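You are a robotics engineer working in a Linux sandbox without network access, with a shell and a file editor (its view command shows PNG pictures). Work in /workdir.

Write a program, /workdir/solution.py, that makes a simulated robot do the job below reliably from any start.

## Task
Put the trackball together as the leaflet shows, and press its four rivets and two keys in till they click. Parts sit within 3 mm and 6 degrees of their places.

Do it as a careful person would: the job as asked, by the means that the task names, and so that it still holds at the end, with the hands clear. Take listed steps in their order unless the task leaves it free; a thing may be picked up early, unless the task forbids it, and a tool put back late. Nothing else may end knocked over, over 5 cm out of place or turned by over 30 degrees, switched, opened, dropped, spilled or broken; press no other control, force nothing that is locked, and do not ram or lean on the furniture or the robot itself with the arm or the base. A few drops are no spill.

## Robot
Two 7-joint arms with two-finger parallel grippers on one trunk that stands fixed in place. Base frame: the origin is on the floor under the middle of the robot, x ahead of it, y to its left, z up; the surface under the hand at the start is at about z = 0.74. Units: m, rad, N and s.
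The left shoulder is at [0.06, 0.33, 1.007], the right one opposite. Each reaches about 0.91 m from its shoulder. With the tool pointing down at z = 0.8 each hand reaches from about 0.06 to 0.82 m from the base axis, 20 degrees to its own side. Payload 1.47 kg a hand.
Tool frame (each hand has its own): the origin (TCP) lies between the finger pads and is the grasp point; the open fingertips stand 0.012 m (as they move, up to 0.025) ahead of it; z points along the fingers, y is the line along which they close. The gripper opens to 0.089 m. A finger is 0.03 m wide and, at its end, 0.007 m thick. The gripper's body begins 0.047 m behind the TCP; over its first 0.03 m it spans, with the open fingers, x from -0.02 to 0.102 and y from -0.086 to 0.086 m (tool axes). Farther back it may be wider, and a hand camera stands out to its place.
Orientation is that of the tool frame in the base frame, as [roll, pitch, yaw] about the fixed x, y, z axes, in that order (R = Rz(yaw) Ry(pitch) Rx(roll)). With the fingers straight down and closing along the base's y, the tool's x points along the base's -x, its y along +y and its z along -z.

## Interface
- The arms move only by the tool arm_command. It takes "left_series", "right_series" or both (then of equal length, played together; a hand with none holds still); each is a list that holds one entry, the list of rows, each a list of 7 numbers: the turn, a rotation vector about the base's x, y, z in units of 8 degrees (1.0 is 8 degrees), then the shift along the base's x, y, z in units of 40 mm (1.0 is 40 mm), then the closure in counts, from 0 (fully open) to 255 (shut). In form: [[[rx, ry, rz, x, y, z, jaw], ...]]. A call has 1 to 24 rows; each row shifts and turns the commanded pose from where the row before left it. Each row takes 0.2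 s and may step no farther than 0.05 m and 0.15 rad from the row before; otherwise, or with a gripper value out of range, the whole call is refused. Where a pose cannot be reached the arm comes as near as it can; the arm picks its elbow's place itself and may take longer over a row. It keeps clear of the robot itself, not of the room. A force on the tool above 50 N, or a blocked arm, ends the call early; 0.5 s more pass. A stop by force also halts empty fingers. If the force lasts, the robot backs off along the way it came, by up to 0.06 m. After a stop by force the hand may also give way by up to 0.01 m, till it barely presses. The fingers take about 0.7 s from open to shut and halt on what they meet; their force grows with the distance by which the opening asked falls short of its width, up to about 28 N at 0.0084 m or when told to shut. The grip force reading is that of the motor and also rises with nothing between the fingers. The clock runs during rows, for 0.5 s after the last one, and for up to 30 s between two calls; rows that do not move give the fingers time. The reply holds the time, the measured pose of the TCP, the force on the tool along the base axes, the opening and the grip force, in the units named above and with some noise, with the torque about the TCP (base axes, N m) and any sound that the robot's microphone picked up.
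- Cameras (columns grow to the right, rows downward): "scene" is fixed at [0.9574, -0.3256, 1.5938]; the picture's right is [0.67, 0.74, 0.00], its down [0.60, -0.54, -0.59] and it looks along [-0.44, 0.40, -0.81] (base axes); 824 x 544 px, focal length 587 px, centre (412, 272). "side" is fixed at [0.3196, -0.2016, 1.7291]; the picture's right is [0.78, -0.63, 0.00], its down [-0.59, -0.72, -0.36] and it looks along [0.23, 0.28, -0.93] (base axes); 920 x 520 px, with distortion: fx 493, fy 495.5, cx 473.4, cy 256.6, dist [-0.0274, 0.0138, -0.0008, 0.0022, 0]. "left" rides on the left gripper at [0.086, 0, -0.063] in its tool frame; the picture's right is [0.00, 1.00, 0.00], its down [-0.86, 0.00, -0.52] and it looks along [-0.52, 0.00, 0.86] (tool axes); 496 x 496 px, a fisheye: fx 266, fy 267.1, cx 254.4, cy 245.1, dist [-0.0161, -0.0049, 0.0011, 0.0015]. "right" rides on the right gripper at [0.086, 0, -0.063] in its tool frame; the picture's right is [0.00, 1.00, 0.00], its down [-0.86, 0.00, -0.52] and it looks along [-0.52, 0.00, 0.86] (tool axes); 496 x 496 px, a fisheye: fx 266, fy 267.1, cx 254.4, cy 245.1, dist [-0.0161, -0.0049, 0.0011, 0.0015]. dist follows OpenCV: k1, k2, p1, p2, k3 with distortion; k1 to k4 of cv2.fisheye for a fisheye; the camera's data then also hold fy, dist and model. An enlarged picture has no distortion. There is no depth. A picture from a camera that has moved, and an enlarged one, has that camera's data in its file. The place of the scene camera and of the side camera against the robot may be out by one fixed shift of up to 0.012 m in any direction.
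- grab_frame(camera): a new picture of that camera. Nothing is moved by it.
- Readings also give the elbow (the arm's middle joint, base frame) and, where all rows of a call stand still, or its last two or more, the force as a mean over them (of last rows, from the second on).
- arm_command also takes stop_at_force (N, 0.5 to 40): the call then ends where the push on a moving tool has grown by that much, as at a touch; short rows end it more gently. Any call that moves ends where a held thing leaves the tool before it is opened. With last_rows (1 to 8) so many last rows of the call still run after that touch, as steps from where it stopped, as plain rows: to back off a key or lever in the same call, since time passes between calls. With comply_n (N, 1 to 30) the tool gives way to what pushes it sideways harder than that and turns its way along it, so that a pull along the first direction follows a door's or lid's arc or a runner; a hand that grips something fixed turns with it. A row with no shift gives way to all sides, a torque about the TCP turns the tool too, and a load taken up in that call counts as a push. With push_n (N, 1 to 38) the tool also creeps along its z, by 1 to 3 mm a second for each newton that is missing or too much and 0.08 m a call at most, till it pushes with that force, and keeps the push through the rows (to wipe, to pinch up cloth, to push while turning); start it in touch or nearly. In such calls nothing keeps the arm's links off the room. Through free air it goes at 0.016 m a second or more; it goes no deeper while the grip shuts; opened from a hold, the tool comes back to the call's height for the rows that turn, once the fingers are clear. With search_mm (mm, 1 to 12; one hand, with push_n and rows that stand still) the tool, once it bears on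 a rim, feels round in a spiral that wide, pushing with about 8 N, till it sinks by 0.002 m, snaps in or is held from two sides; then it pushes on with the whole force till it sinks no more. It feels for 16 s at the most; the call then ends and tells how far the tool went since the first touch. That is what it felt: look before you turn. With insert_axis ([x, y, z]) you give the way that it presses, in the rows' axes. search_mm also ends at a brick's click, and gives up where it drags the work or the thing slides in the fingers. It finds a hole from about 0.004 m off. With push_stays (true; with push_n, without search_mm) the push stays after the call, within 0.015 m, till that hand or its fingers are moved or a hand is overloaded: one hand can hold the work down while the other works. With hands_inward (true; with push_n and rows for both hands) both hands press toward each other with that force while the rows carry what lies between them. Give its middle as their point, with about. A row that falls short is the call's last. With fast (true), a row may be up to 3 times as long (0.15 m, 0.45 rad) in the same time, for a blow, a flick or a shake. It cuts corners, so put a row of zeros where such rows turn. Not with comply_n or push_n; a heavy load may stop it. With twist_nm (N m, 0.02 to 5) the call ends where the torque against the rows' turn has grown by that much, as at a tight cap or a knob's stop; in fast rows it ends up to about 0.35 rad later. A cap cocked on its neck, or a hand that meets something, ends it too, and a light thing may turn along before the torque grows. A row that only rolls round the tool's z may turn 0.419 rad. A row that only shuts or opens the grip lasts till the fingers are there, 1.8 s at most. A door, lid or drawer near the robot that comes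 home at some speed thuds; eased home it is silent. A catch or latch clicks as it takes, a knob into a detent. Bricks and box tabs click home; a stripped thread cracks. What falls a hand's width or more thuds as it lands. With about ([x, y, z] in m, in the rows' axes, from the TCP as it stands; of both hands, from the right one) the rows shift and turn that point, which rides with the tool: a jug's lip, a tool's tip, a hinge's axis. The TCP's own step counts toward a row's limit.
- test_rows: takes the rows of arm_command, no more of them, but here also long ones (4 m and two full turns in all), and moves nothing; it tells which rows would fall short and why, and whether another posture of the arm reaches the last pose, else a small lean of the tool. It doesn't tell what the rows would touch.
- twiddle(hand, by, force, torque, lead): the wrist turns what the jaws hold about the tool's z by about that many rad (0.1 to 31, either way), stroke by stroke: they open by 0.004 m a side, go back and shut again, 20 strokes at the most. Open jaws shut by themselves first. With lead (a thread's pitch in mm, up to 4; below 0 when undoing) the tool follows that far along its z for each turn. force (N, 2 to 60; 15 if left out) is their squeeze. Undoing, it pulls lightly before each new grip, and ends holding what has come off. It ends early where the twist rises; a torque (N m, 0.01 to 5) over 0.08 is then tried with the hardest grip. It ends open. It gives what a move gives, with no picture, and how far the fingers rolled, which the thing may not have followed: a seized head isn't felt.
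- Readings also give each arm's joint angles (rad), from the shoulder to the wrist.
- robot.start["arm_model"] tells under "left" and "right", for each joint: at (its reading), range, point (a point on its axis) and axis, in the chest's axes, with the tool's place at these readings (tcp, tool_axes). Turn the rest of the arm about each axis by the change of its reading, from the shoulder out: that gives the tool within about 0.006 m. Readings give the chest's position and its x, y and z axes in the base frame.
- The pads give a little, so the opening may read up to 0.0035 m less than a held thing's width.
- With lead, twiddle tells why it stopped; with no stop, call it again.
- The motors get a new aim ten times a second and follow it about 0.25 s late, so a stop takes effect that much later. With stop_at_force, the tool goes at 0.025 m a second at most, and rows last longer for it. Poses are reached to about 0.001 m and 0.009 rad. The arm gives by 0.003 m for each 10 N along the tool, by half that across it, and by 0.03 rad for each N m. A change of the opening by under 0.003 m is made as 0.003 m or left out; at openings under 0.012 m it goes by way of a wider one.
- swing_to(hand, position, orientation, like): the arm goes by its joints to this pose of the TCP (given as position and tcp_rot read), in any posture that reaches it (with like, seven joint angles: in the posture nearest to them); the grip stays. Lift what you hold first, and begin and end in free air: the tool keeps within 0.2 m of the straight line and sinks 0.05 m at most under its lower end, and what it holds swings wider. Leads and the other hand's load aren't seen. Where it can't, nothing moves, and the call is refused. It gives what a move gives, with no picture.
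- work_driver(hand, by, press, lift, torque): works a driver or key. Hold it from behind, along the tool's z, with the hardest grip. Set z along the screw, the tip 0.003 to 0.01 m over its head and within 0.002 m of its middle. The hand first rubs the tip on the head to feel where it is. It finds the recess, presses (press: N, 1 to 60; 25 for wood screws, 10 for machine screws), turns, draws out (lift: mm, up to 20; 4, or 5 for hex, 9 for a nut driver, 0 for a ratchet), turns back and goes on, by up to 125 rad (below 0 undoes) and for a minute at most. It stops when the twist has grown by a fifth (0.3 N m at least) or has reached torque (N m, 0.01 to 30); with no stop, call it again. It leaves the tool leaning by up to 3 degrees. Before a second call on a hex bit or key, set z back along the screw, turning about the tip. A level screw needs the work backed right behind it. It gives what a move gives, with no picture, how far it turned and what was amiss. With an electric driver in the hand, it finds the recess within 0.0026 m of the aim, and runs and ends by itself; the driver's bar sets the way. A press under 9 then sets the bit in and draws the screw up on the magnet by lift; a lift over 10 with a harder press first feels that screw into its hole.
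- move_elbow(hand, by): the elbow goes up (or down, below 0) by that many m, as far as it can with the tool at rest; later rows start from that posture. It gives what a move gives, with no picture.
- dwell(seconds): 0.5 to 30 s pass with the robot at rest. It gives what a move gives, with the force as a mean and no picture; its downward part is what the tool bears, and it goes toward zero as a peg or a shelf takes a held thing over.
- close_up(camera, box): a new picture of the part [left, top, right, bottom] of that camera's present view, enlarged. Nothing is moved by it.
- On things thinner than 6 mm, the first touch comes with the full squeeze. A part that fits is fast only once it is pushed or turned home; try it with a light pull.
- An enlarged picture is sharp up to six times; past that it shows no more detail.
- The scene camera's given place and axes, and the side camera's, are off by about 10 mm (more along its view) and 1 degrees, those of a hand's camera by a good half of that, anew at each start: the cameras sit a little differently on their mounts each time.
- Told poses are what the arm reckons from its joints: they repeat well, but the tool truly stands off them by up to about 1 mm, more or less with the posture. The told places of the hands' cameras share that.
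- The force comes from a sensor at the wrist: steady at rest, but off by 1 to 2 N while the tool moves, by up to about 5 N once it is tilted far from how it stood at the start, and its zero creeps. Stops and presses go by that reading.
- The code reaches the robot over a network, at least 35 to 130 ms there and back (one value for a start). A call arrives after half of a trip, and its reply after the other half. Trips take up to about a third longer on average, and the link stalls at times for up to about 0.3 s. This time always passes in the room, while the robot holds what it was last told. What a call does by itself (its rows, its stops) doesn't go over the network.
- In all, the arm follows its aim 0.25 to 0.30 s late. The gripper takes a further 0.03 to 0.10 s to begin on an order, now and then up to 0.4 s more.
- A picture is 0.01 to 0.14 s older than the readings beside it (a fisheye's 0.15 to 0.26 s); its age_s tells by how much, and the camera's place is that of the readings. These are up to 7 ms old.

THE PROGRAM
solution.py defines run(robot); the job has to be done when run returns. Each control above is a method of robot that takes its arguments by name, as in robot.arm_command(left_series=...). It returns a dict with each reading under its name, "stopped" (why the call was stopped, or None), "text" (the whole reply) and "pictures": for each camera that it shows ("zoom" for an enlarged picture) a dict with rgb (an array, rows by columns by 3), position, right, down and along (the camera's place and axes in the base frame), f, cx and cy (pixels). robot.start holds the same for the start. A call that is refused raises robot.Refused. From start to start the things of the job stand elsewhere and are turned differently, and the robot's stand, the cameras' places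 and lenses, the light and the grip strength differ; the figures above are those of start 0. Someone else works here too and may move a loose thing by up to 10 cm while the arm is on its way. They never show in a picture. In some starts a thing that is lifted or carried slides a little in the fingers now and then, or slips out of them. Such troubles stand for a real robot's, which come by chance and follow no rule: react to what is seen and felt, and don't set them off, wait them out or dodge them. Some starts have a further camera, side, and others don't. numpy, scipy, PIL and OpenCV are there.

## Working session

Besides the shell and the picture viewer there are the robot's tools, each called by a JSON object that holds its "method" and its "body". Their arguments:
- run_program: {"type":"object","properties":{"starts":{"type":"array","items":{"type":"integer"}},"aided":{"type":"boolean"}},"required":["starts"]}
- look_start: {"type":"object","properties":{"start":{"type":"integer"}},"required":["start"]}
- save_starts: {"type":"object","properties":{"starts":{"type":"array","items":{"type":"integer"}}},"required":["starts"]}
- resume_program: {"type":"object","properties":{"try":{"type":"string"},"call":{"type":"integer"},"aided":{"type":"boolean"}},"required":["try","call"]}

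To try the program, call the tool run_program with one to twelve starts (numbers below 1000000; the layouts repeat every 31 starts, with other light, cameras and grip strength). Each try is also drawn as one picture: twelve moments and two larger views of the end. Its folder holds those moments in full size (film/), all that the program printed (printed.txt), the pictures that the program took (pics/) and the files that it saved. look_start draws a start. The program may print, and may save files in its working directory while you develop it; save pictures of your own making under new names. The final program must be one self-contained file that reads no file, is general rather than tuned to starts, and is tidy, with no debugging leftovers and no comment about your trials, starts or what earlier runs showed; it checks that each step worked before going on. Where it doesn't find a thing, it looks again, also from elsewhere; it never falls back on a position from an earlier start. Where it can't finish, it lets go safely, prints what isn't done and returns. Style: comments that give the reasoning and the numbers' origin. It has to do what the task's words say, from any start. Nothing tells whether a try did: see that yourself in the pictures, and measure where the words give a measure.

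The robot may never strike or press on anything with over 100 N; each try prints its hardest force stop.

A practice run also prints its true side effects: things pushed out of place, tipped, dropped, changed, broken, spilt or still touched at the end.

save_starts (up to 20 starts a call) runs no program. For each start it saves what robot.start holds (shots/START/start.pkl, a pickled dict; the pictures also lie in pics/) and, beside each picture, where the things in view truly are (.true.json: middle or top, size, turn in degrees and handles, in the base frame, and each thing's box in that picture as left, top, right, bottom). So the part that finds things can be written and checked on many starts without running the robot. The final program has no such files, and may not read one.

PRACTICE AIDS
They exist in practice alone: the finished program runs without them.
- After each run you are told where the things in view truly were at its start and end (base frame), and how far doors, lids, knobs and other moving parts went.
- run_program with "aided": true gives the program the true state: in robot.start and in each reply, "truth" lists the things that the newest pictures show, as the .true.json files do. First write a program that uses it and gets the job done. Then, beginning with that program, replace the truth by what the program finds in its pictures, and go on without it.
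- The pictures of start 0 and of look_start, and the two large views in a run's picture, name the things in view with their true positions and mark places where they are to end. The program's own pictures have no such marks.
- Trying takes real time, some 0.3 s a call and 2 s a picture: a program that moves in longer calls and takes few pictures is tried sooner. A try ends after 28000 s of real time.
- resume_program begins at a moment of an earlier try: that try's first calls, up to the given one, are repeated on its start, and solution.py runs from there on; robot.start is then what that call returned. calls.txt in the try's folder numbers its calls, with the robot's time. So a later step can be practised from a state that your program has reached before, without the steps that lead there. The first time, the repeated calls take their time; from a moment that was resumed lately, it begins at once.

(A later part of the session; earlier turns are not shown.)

View /workdir/v/m0.png

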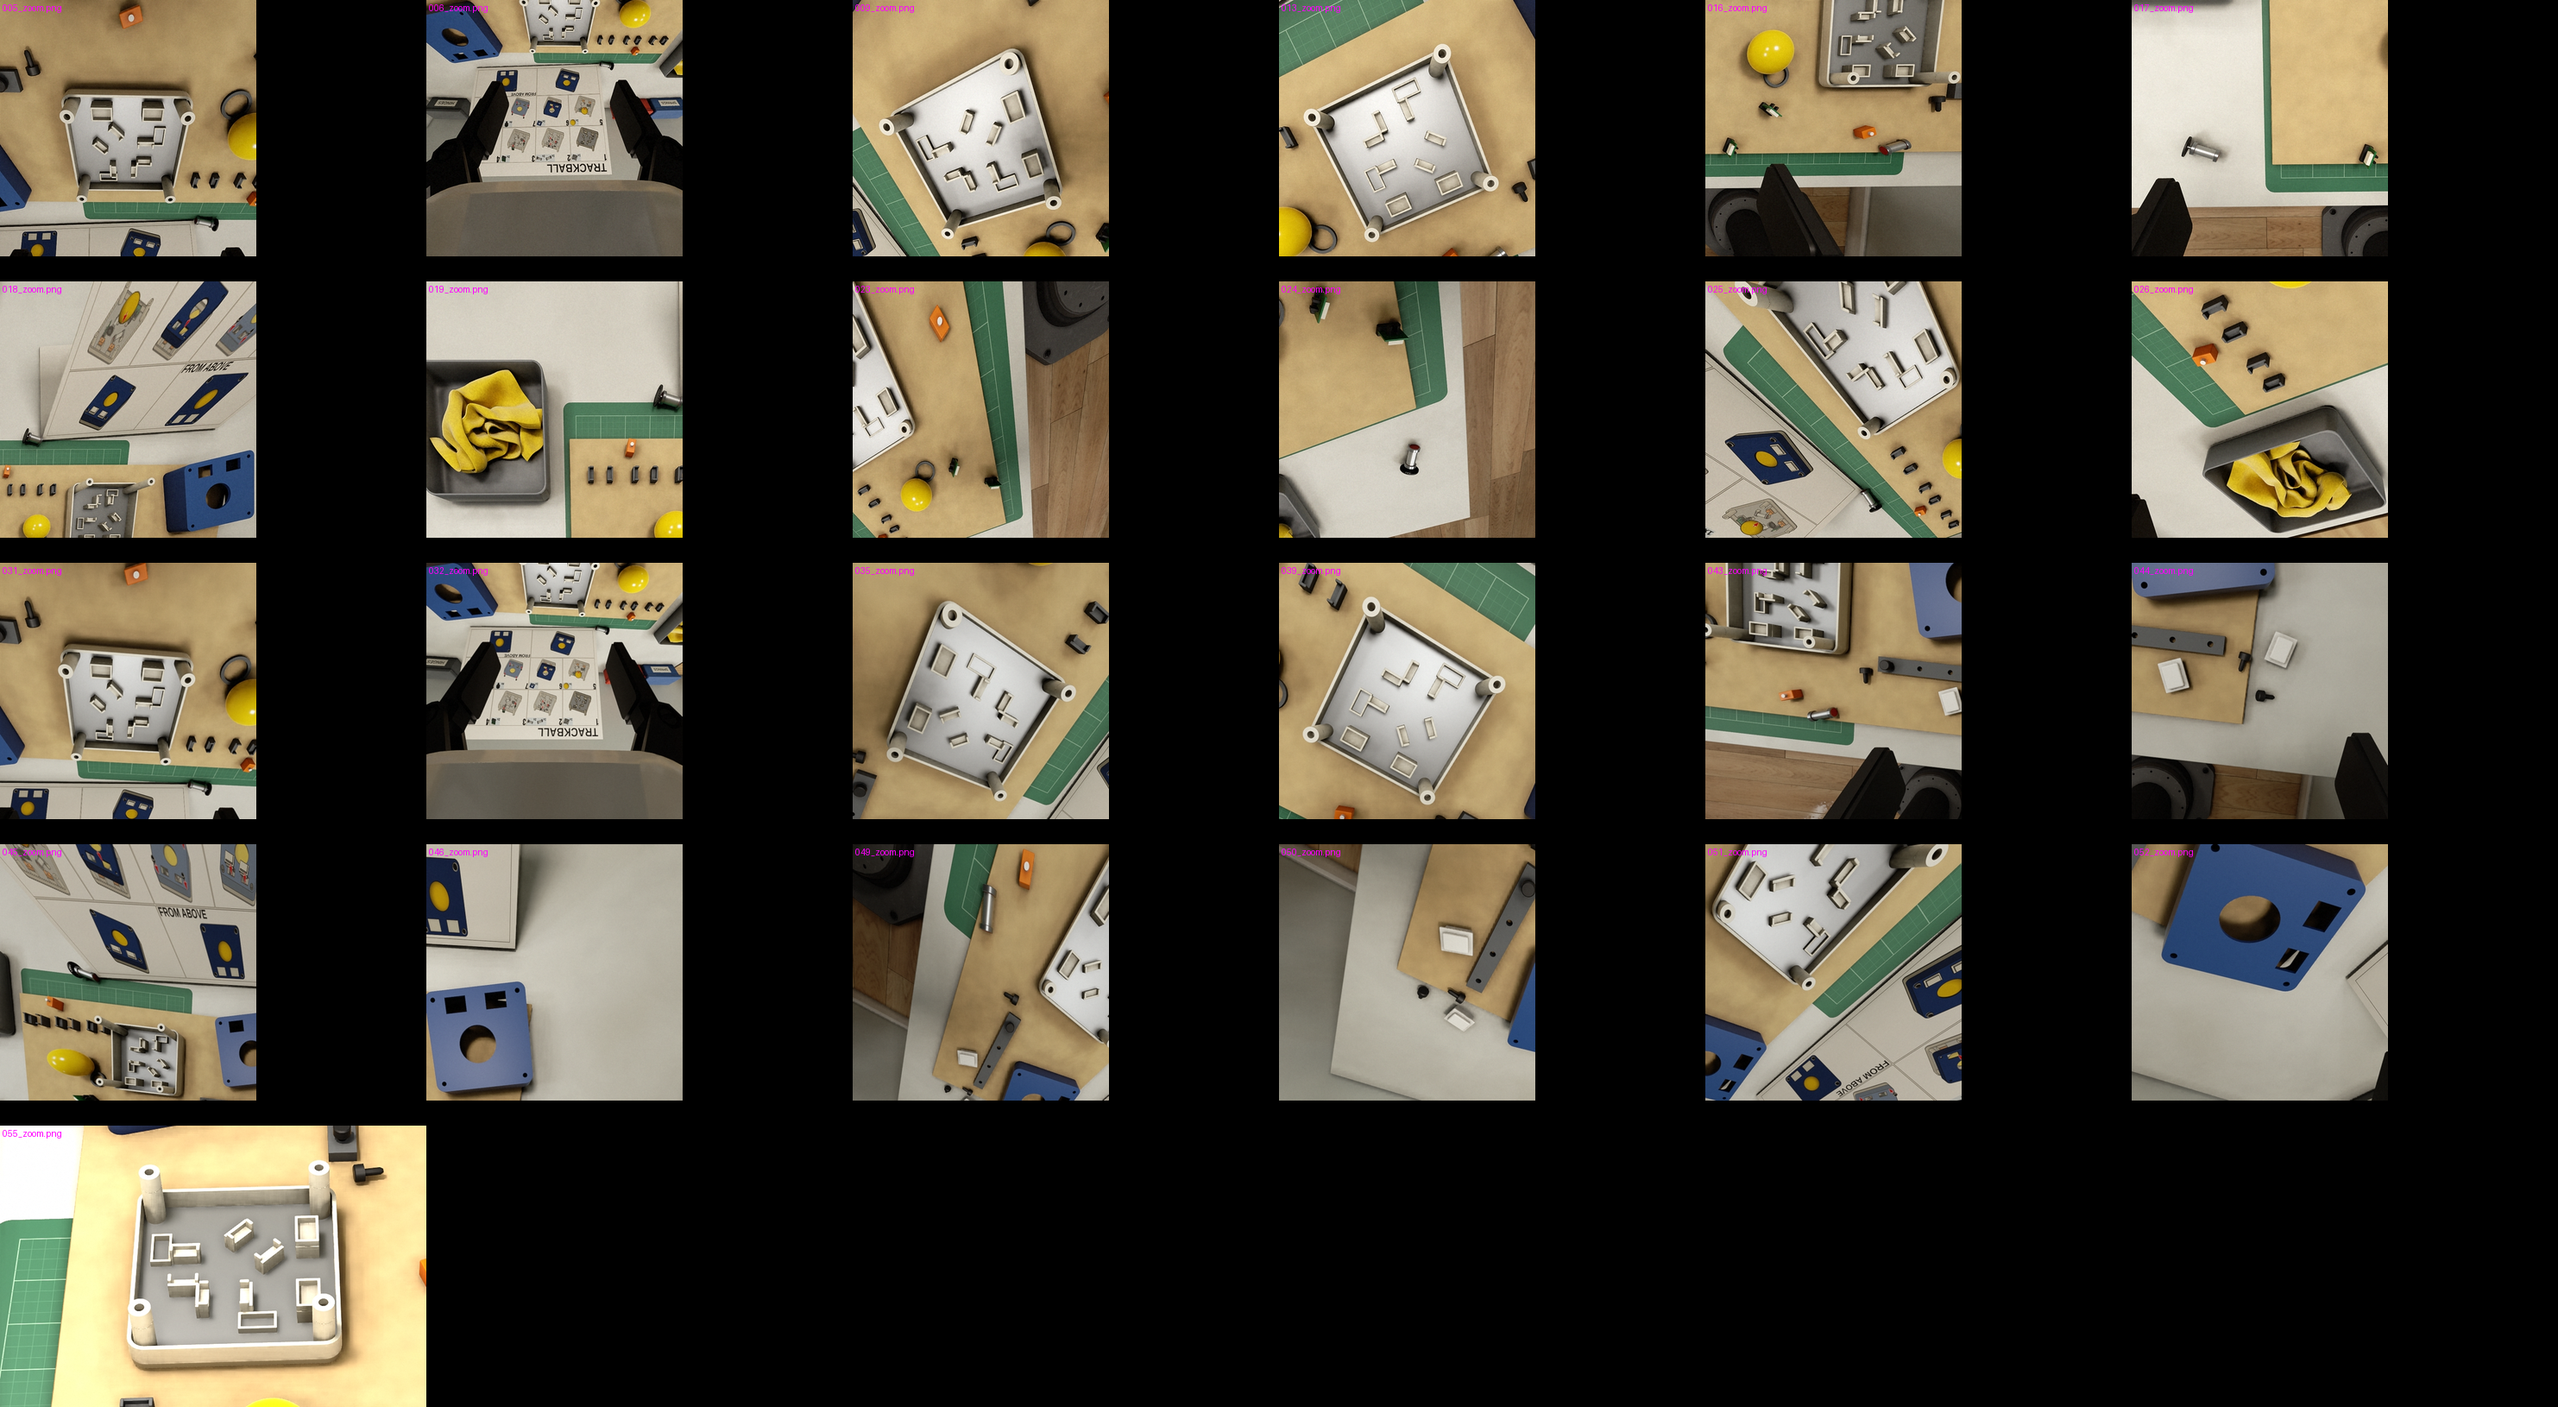

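```bash
cd /workdir && ls && cat src/a_geom.py src/b_solid.py
```

```text
__pycache__
build.py
cal0.py
cal14.npy
dimfit.py
fith.py
fith2.py
fitp.py
hfit.pkl
hfit2.pkl
kin0.py
lib0.py
mont.py
pics
rec.py
runs
shots
solution.py
src
start0
summ.py
summ.txt
truth.py
v
import itertools

import cv2
import numpy as np
from scipy.spatial.transform import Rotation

# ----------------------------------------------------------------------------------------------
# Poses and solids. Lengths are millimetres and angles degrees, except at the robot's interface.
# ----------------------------------------------------------------------------------------------

X, Y, Z = np.eye(3)
inv, norm = np.linalg.inv, np.linalg.norm


def pose(p=(0, 0, 0), R=np.eye(3)):
    T = np.eye(4)
    T[:3, :3], T[:3, 3] = R, p
    return T


def shift(x=0.0, y=0.0, z=0.0):
    return pose((x, y, z))


def turn(axis, degrees):
    return pose(R=cv2.Rodrigues(np.radians(degrees) * np.asarray(axis, float))[0])


def apply(T, points):
    """Points (..., 3) carried by one pose, or by a stack of poses (the stack's axis comes first)."""
    return points @ np.swapaxes(T[..., :3, :3], -1, -2) + (T[:3, 3] if T.ndim == 2 else T[..., None, :3, 3])


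def nudge(T, step):
    """T shifted by step[:3] and turned about its own origin by step[3:] (rad), in the outer axes."""
    return pose(T[:3, 3] + step[:3], cv2.Rodrigues(np.array(step[3:], float))[0] @ T[:3, :3])


def gap_between(A, B):
    """The step that nudge() needs to bring A to B."""
    return np.r_[B[:3, 3] - A[:3, 3], Rotation.from_matrix(B[:3, :3] @ A[:3, :3].T).as_rotvec()]


def unit(v):
    return v / np.maximum(norm(v, axis=-1, keepdims=True), 1e-9)


def angle(a, b):
    return np.degrees(np.arccos(np.clip((unit(a) * unit(b)).sum(-1), -1, 1)))


class Prism:
    """A box whose upright edges are rounded by r; with r at half its width it is a cylinder.
    `edges` names the edges worth looking for: t(op), b(ottom), s(ides). A hole is cut out of the
    prism before it, and only its top rim is looked for."""

    def __init__(self, T, half, r, colour, edges, hole=False):
        self.T, self.half, self.r = T, np.array(half, float), r
        self.colour, self.edges, self.hole = colour, edges, hole
        self.round = r >= max(half[:2]) - 1e-6

    def moved(self, T):
        return Prism(T @ self.T, self.half, self.r, self.colour, self.edges, self.hole)

    def rim(self, step):
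        """Points round the cross-section, and the outward normals there."""
        points, normals = [], []
        core = self.half[:2] - self.r
        for k in range(4):
            n, t = turn(Z, 90 * k)[:2, :2].T
            length = abs(t @ core)
            count = max(int(round(2 * length / step)), 2) if length > 0.5 else 0
            for s in (np.arange(count) + 0.5) / max(count, 1) * 2 - 1:
                points.append(n * (abs(n @ core) + self.r) + t * length * s)
                normals.append(n)
            count = max(int(round(1.57 * self.r / step)), 3) if self.r > 0 else 0
            for a in (np.arange(count) + 0.5) / max(count, 1) * np.pi / 2:
                normals.append(n * np.cos(a) + t * np.sin(a))
                points.append((n + t) * core + self.r * normals[-1])
        return np.pad(points, ((0, 0), (0, 1))), np.pad(normals, ((0, 0), (0, 1)))

    def distance(self, points):
        q = np.abs((points - self.T[:3, 3]) @ self.T[:3, :3]) - self.half
        a, b = q[..., 0] + self.r, q[..., 1] + self.r
        flat = np.hypot(np.maximum(a, 0), np.maximum(b, 0)) + np.minimum(np.maximum(a, b), 0) - self.r
        up = q[..., 2]
        return np.hypot(np.maximum(flat, 0), np.maximum(up, 0)) + np.minimum(np.maximum(flat, up), 0)


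def box(x, y, z, colour=None, edges="tbs", r=0.0, hole=False, at=np.eye(4)):
    """A prism over the ranges x, y, z; a single number stands for the range from minus to plus it."""
    low, high = np.array([(-v, v) if np.isscalar(v) else sorted(v) for v in (x, y, z)], float).T
    return Prism(at @ pose((low + high) / 2), (high - low) / 2, r, colour, "t" if hole and edges else edges, hole)


def rod(r, z, colour=None, edges="tbs", hole=False, at=np.eye(4)):
    return box(r, r, z, colour, edges, r, hole, at)


class Solid:
    """Prisms that make up one thing, with sample points on its edges (every `step` mm) and faces."""

    def __init__(self, prisms, step=2.0):
        self.prisms, self.step = prisms, step
        self.bodies = []
        for prism in prisms:
            if prism.hole:
                self.bodies[-1][1].append(prism)
            else:
                self.bodies.append((prism, []))
        self.frames = np.array([b.T for b, _ in self.bodies])
        self.halves = np.array([b.half for b, _ in self.bodies])
        self.rounds = np.array([b.round for b, _ in self.bodies])
        self.colours = np.array([COLOURS.index(b.colour) for b, _ in self.bodies])
        self.radius = (norm(self.frames[:, :3, 3], axis=1) + norm(self.halves, axis=1)).max()
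        self.sample_edges()
        self.sample_faces()

    def distance(self, points):
        result = np.full(points.shape[:-1], np.inf)
        for body, holes in self.bodies:
            d = body.distance(points)
            for hole in holes:
                d = np.maximum(d, -hole.distance(points))
            result = np.minimum(result, d)
        return result

    def sample_edges(self):
        """Each edge point has the normals of the two faces that meet there, and its body's number."""
        rows, self.barrels = [np.zeros((0, 10))], []
        for k, (body, holes) in enumerate(self.bodies):
            for prism in [body] + holes:
                rim, out = prism.rim(self.step)
                count = max(int(round(2 * prism.half[2] / self.step)), 1)
                heights = ((np.arange(count) + 0.5) / count * 2 - 1)[:, None] * prism.half[2] * Z
                found = [(rim + up * prism.half[2], -out if prism.hole else out, up)
                         for name, up in (("t", Z), ("b", -Z)) if name in prism.edges]
                if "s" in prism.edges and prism.r == 0:
                    found += [(heights + prism.half * (a, b, 0), a * X, b * Y) for a in (-1, 1) for b in (-1, 1)]
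                elif "s" in prism.edges:
                    self.barrels.append((k, heights))
                for p, n1, n2 in found:
                    R, zero = prism.T[:3, :3].T, np.zeros_like(p)
                    rows.append(np.c_[apply(prism.T, p), (zero + n1) @ R, (zero + n2) @ R, zero[:, 0] + k])
        self.edge = np.vstack(rows)

    def sample_faces(self):
        rows = []
        for k, (body, _) in enumerate(self.bodies):
            cells = [((np.arange(n) + 0.5) / n * 2 - 1) * h
                     for h, n in zip(body.half, np.maximum(np.round(1.4 * body.half / self.step), 1))]
            rim, out = body.rim(1.4 * self.step)
            flat = np.array([(a, b, 0) for a in cells[0] for b in cells[1]])
            found = [(rim + h * Z, out) for h in cells[2]]
            found += [(flat + up * body.half[2], 0 * flat + up) for up in (Z, -Z)]
            for p, n in found:
                rows.append(np.c_[apply(body.T, p), n @ body.T[:3, :3].T, np.full(len(p), k)])
        rows = np.vstack(rows)
        keep = (self.distance(rows[:, :3] + 0.3 * rows[:, 3:6]) > 0.1) & (self.distance(rows[:, :3]) < 0.05)
        self.face = rows[keep]

    def blocks(self, eye, points, own=None, grow=0.0):
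        """Whether the lines of sight from the eye to the points pass through a body other than their own."""
        R = self.frames[:, :3, :3]
        start = np.einsum("ki,kij->kj", eye - self.frames[:, :3, 3], R)[:, None]
        ray = (points - eye) @ R + 1e-9
        half = self.halves[:, None] + grow
        a, b = (-half - start) / ray, (half - start) / ray
        enter, leave = np.minimum(a, b).max(2), np.maximum(a, b).min(2)
        if self.rounds.any():
            s, d, r = start[self.rounds, :, :2], ray[self.rounds, :, :2], half[self.rounds, :, 0]
            dd, sd = (d * d).sum(2), (s * d).sum(2)
            root = np.sqrt(np.maximum(sd * sd - dd * ((s * s).sum(2) - r * r), 0))
            enter[self.rounds] = np.maximum(enter[self.rounds], (-sd - root) / dd)
            leave[self.rounds] = np.minimum(leave[self.rounds], (-sd + root) / dd)
        hit = (enter < leave) & (leave > 0) & (enter < 1 - 0.05 / norm(points - eye, axis=1))
        if own is not None:
            hit[own, np.arange(len(points))] = False
        return hit.any(0)

    def outline(self, eye):
        """The edge points seen from the eye: place, direction across the edge (outward where the body
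        ends there), whether it does end there, and colour."""
        p, n1, n2, own = self.edge[:, :3], self.edge[:, 3:6], self.edge[:, 6:9], self.edge[:, 9]
        sight = unit(eye - p)
        c1, c2 = (n1 * sight).sum(1), (n2 * sight).sum(1)
        across = unit(np.cross(np.cross(n1, n2), sight))
        across *= np.sign((across * (n1 + n2)).sum(1) + 1e-9)[:, None]
        # A face seen edge-on would give two edges in one place; its far edge is left out.
        rows = [np.c_[p, across, np.minimum(c1, c2) < 0.06, own][np.maximum(c1, c2) > 0.06]]
        for k, heights in self.barrels:
            body = self.bodies[k][0]
            local = (eye - body.T[:3, 3]) @ body.T[:3, :3]
            far = np.hypot(local[0], local[1])
            if far > 1.5 * body.r:
                for a in np.arctan2(local[1], local[0]) + np.array([-1, 1]) * np.arccos(body.r / far):
                    n = np.array([np.cos(a), np.sin(a), 0])
                    p = heights + np.sign(n) * (body.half - body.r) + n * body.r
                    rows.append(np.c_[apply(body.T, p), np.tile(np.r_[body.T[:3, :3] @ n, 1, k], (len(p), 1))])
        rows = np.vstack(rows)
        own = rows[:, 7].astype(int)
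        seen = ~self.blocks(eye, rows[:, :3], own, -0.02)
        return rows[seen, :3], rows[seen, 3:6], rows[seen, 6] > 0, self.colours[own[seen]]

    def surface(self, eye):
        """The face points seen from the eye, with their colours and the share of the view that each takes."""
        p, n, own = self.face[:, :3], self.face[:, 3:6], self.face[:, 6].astype(int)
        facing = (n * unit(eye - p)).sum(1)
        p, own, facing = p[facing > 0.15], own[facing > 0.15], facing[facing > 0.15]
        seen = ~self.blocks(eye, p, own, -0.02)
        return p[seen], self.colours[own[seen]], facing[seen]
```

```bash
cd /workdir && cat src/c_kit.py src/d_arm.py build.py truth.py
```

```text
# ----------------------------------------------------------------------------------------------
# The kit and the gripper. All sizes come from fitting these shapes to enlarged pictures from several
# sides. The kit's frame has its origin on the board under the middle of the housing, z up, with
# the switch sockets toward -x.
# ----------------------------------------------------------------------------------------------

COLOURS = [None, "black", "white", "steel", "orange", "green", "yellow", "blue", "grey"]
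TABLE_Z = -10.0                                   # the board is 10 mm thick
ALONG_X = turn(Y, 90)                             # lays a rod along x
POSTS = [shift(61 * a, 63 * b) for a in (-1, 1) for b in (-1, 1)]
SWITCH_SOCKETS = [shift(-51, 30 * b) for b in (-1, 1)]
SENSOR_SOCKETS = [shift(55, -27) @ turn(Z, 90), shift(-15, 43) @ turn(Z, 180)]     # +y faces the wheel
ENCODER_CRADLES = [shift(37, -4) @ turn(Z, -90), shift(8, 25) @ turn(Z, 180)]      # +x faces the sensor
IDLER_CRADLE = shift(-12.5, -24.5) @ turn(Z, -45)
BALL_XY, BALL_R = shift(8, -4), 28.5
FLOOR_Z, WALL_Z, COVER_HEIGHT = 7.6, 24.0, 33.0
COVER_Z = WALL_Z + COVER_HEIGHT


def cradle(at, base, colour):
    """Two seats for a roller's bearings, each a pedestal between two cheeks and an end wall."""
    prisms = []
    for a in (-1, 1):
        prisms += [box((17.5 * a, 20 * a), 10.7, (base, base + 12.5), colour, at=at),
                   box((11 * a, 17.5 * a), 8.5, (base, base + 8.4), colour, "t", at=at)]
        prisms += [box((11 * a, 17.5 * a), (8.5 * b, 10.7 * b), (base, base + 15.3), colour, at=at) for b in (-1, 1)]
    return prisms


def housing_shell():
    prisms = []
    for a in (-1, 1):
        prisms += [box((70 * a, 73 * a), 63, (0, WALL_Z), "white", "t"),
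                   box(61, (72 * a, 75 * a), (0, WALL_Z), "white", "t")]
    for at in POSTS:
        prisms += [rod(7.5, (FLOOR_Z, 54.25), "white", "ts", at=at), rod(3.3, (40, 54.25), hole=True, at=at)]
    return prisms


def housing_inside():
    prisms = [box(70, 72, (0, FLOOR_Z), "grey", "")]
    for at in SWITCH_SOCKETS:
        prisms += [box(8.5, 12.5, (FLOOR_Z, 26), "white", at=at), box(6.5, 10.5, (19, 26), hole=True, at=at)]
    for at in SENSOR_SOCKETS:
        prisms += [box(13.5, 7.5, (FLOOR_Z, 13), "white", at=at), box(11.5, 5.5, (FLOOR_Z, 13), hole=True, at=at)]
    for at in ENCODER_CRADLES + [IDLER_CRADLE]:
        prisms += cradle(at, FLOOR_Z, "white")
    return prisms


def roller():
    return [rod(6, 12, "steel", "s", at=ALONG_X), rod(8, (12, 17), "steel", at=ALONG_X),
            rod(8, (-17, -12), "steel", at=ALONG_X)]


HOUSING = Solid(housing_shell() + housing_inside(), 2.5)
IDLER = Solid(roller(), 1.5)
ENCODER = Solid(roller() + [rod(1.5, (17, 22), "steel", "s", at=ALONG_X), rod(13, (22, 24), "black", at=ALONG_X)], 1.5)
SENSOR = Solid([box(11, 5, (-16, -9), "black"), box(11, 0.8, (-9, 16), "green"),
                box(7.2, (-4.8, -0.8), (4.5, 14.5), "white")]
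               + [box((2.4 * a, 4.9 * a), (0.8, 9), (-2, 6), "black") for a in (-1, 1)], 1.5)
SWITCH = Solid([box(10, 6, (-10, 6), "orange"), rod(2.6, (6, 10), "white")], 1.5)
KEY = Solid([box(14.5, 10.5, (-10, 3), "white"), box(18, 14, (3, 5), "white"),
             box(14, 10, (6.8, 10), "white", r=1.5)], 2.0)
RIVET = Solid([rod(7, (3.5, 11), "black"), rod(2.95, (-8.5, 3.5), "black", "s"),
               rod(1.5, (-11.5, -8.5), "black", "b")], 1.0)
COVER = Solid([box(73, 75, (0, COVER_HEIGHT), "blue", r=12), rod(27.5, (0, COVER_HEIGHT), hole=True, at=BALL_XY)]
              + [box(11.1, 15.1, (0, COVER_HEIGHT), hole=True, at=at) for at in SWITCH_SOCKETS]
              + [rod(3.2, (0, COVER_HEIGHT), hole=True, at=at) for at in POSTS], 3.0)

PAD_HALF, PAD_LENGTH, PAD_CORNER = 15.5, 38.0, 4.0


def tip_of(gap):
    """How far the fingertips stand ahead of the TCP: they swing on 55 mm links, from 12 mm when
    open to 25 mm at an opening of 17.9 mm."""
    return np.sqrt(55.0 ** 2 - (gap / 2 - 8.93) ** 2) - 30.04


def fingers(gap):
    """The last 9 mm of a finger are the pad alone, 7 mm thick; behind that it is 13 mm."""
    tip, prisms = tip_of(gap), []
    for b in (-1, 1):
        upright = shift(0, b * (gap / 2 + 3.5), tip - PAD_LENGTH / 2) @ turn(X, -90)
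        prisms += [box(PAD_HALF, PAD_LENGTH / 2, 3.5, "black", r=PAD_CORNER, at=upright),
                   box(10, (b * (gap / 2 + 7), b * (gap / 2 + 13)), (tip - PAD_LENGTH, tip - 9), "black", "")]
    return prisms


# ----------------------------------------------------------------------------------------------
# An arm's kinematics, from the model that the robot tells.
# ----------------------------------------------------------------------------------------------

class Arm:
    MIDDLE = np.array([0, 0.3, 0, 1.6, 0, 1.2, 0])        # elbow up, tool down in front of the shoulder

    def __init__(self, start, side):
        model = start["arm_model"][side]
        chest = pose(1000 * np.array(start["chest position"]), np.array(start["chest axes"]).T)
        self.at, self.limits = np.array(model["at"]), np.array(model["range"])
        self.points = apply(chest, 1000 * np.array(model["point"]))
        self.axes = unit(np.array(model["axis"]) @ chest[:3, :3].T)
        self.tool = chest @ pose(1000 * np.array(model["tcp"]), np.array(model["tool_axes"]).T)
        self.crosses = [np.cross(np.eye(3), a) for a in self.axes]
        self.shoulder = self.points[1]
        self.span = norm(self.points[3] - self.shoulder) + norm(self.points[4] - self.points[3])
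        wrist = apply(inv(self.tool), self.points[4])
        self.wrist_back, self.wrist_aside = -wrist[2], norm(wrist[:2])

    def forward(self, q):
        """For rows of joint angles: the tool's poses, and the joints' places and axes."""
        R, t, points, axes = np.tile(np.eye(3), (len(q), 1, 1)), np.zeros((len(q), 3)), [], []
        for j, K in enumerate(self.crosses):
            points.append(R @ self.points[j] + t)
            axes.append(R @ self.axes[j])
            a = (q[:, j] - self.at[j])[:, None, None]
            R = R @ (np.eye(3) + np.sin(a) * K + (1 - np.cos(a)) * (K @ K))
            t = points[-1] - R @ self.points[j]
        T = np.tile(np.eye(4), (len(q), 1, 1))
        T[:, :3, :3], T[:, :3, 3] = R, t
        return T @ self.tool, np.stack(points, 1), np.stack(axes, 1)

    def solve(self, T, q, rounds=50):
        """Damped least squares from each row of q. The spare freedom keeps the arm's two roll joints
        small, so the elbow stays up. Returns the angles and whether they reach T."""
        for k in range(rounds):
            now, points, axes = self.forward(q)
            error = np.c_[(T[..., :3, 3] - now[:, :3, 3]) / 300,
                          Rotation.from_matrix(T[..., :3, :3] @ now[:, :3, :3].transpose(0, 2, 1)).as_rotvec()]
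            J = np.concatenate([np.cross(axes, now[:, None, :3, 3] - points) / 300, axes], 2)
            pull = -q * [0, 0, 0.2, 0, 0.1, 0, 0] * (k < rounds - 20)
            wish = error - np.einsum("nji,nj->ni", J, pull)
            step = pull + (J @ np.linalg.solve(J.transpose(0, 2, 1) @ J + 1e-3 * np.eye(6), wish[..., None]))[..., 0]
            q = q + step * np.minimum(1, 0.3 / np.maximum(np.abs(step).max(1, keepdims=True), 1e-9))
            q = np.clip(q, self.limits[:, 0] + 0.06, self.limits[:, 1] - 0.06)
        return q, norm(error, axis=1) < 2e-3

    def postures(self, T, now):
        """The sound postures that reach T, the nearest to the present one first."""
        seeds = np.tile(self.MIDDLE, (6, 1))
        seeds[:, 6] = np.linspace(-2.6, 2.6, 6)
        q, reached = self.solve(T, np.vstack([now, seeds]))
        q = q[reached & (np.abs(q[:, 2]) < 1.6) & (np.abs(q[:, 4]) < 2.2)]
        return q[np.argsort(np.abs(q - now).max(1) + 3 * np.abs(q[:, 2]) + np.abs(q[:, 4]))]

    def spare_reach(self, T):
        """How much farther (mm) the arm could stretch at these tool poses. The wrist's middle lies
        beside the tool's axis, and the last joint can turn it toward the shoulder."""
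        back = T[..., :3, 3] - self.wrist_back * T[..., :3, 2] - self.shoulder
        along = (back * T[..., :3, 2]).sum(-1)
        aside = np.sqrt(np.maximum((back * back).sum(-1) - along ** 2, 0))
        return self.span - np.hypot(along, aside - self.wrist_aside)
import glob,sys
def source(skip=()): return ''.join(open(f).read() for f in sorted(glob.glob('/workdir/src/*.py')) if not any(k in f for k in skip))
if __name__=='__main__': open('/workdir/solution.py','w').write(source())
import json,glob,pickle,numpy as np
def things(s):
    th={}
    for f in glob.glob(f'/workdir/shots/{s}/pics/*.true.json'):
        for t in json.load(open(f))['things']: th[(t['name'],tuple(t['centre']))]=t
    return list(th.values())
def housing_of(s):
    for t in things(s%31):
        if 'housing' in t['name']: return np.array(t['centre'][:2])*1000
        if 'board' in t['name']: return np.array(t['centre'][:2])*1000+[25,0]
    return np.array({2:(670,-10),7:(670,-60),27:(720,40)}[s%31],float)
```

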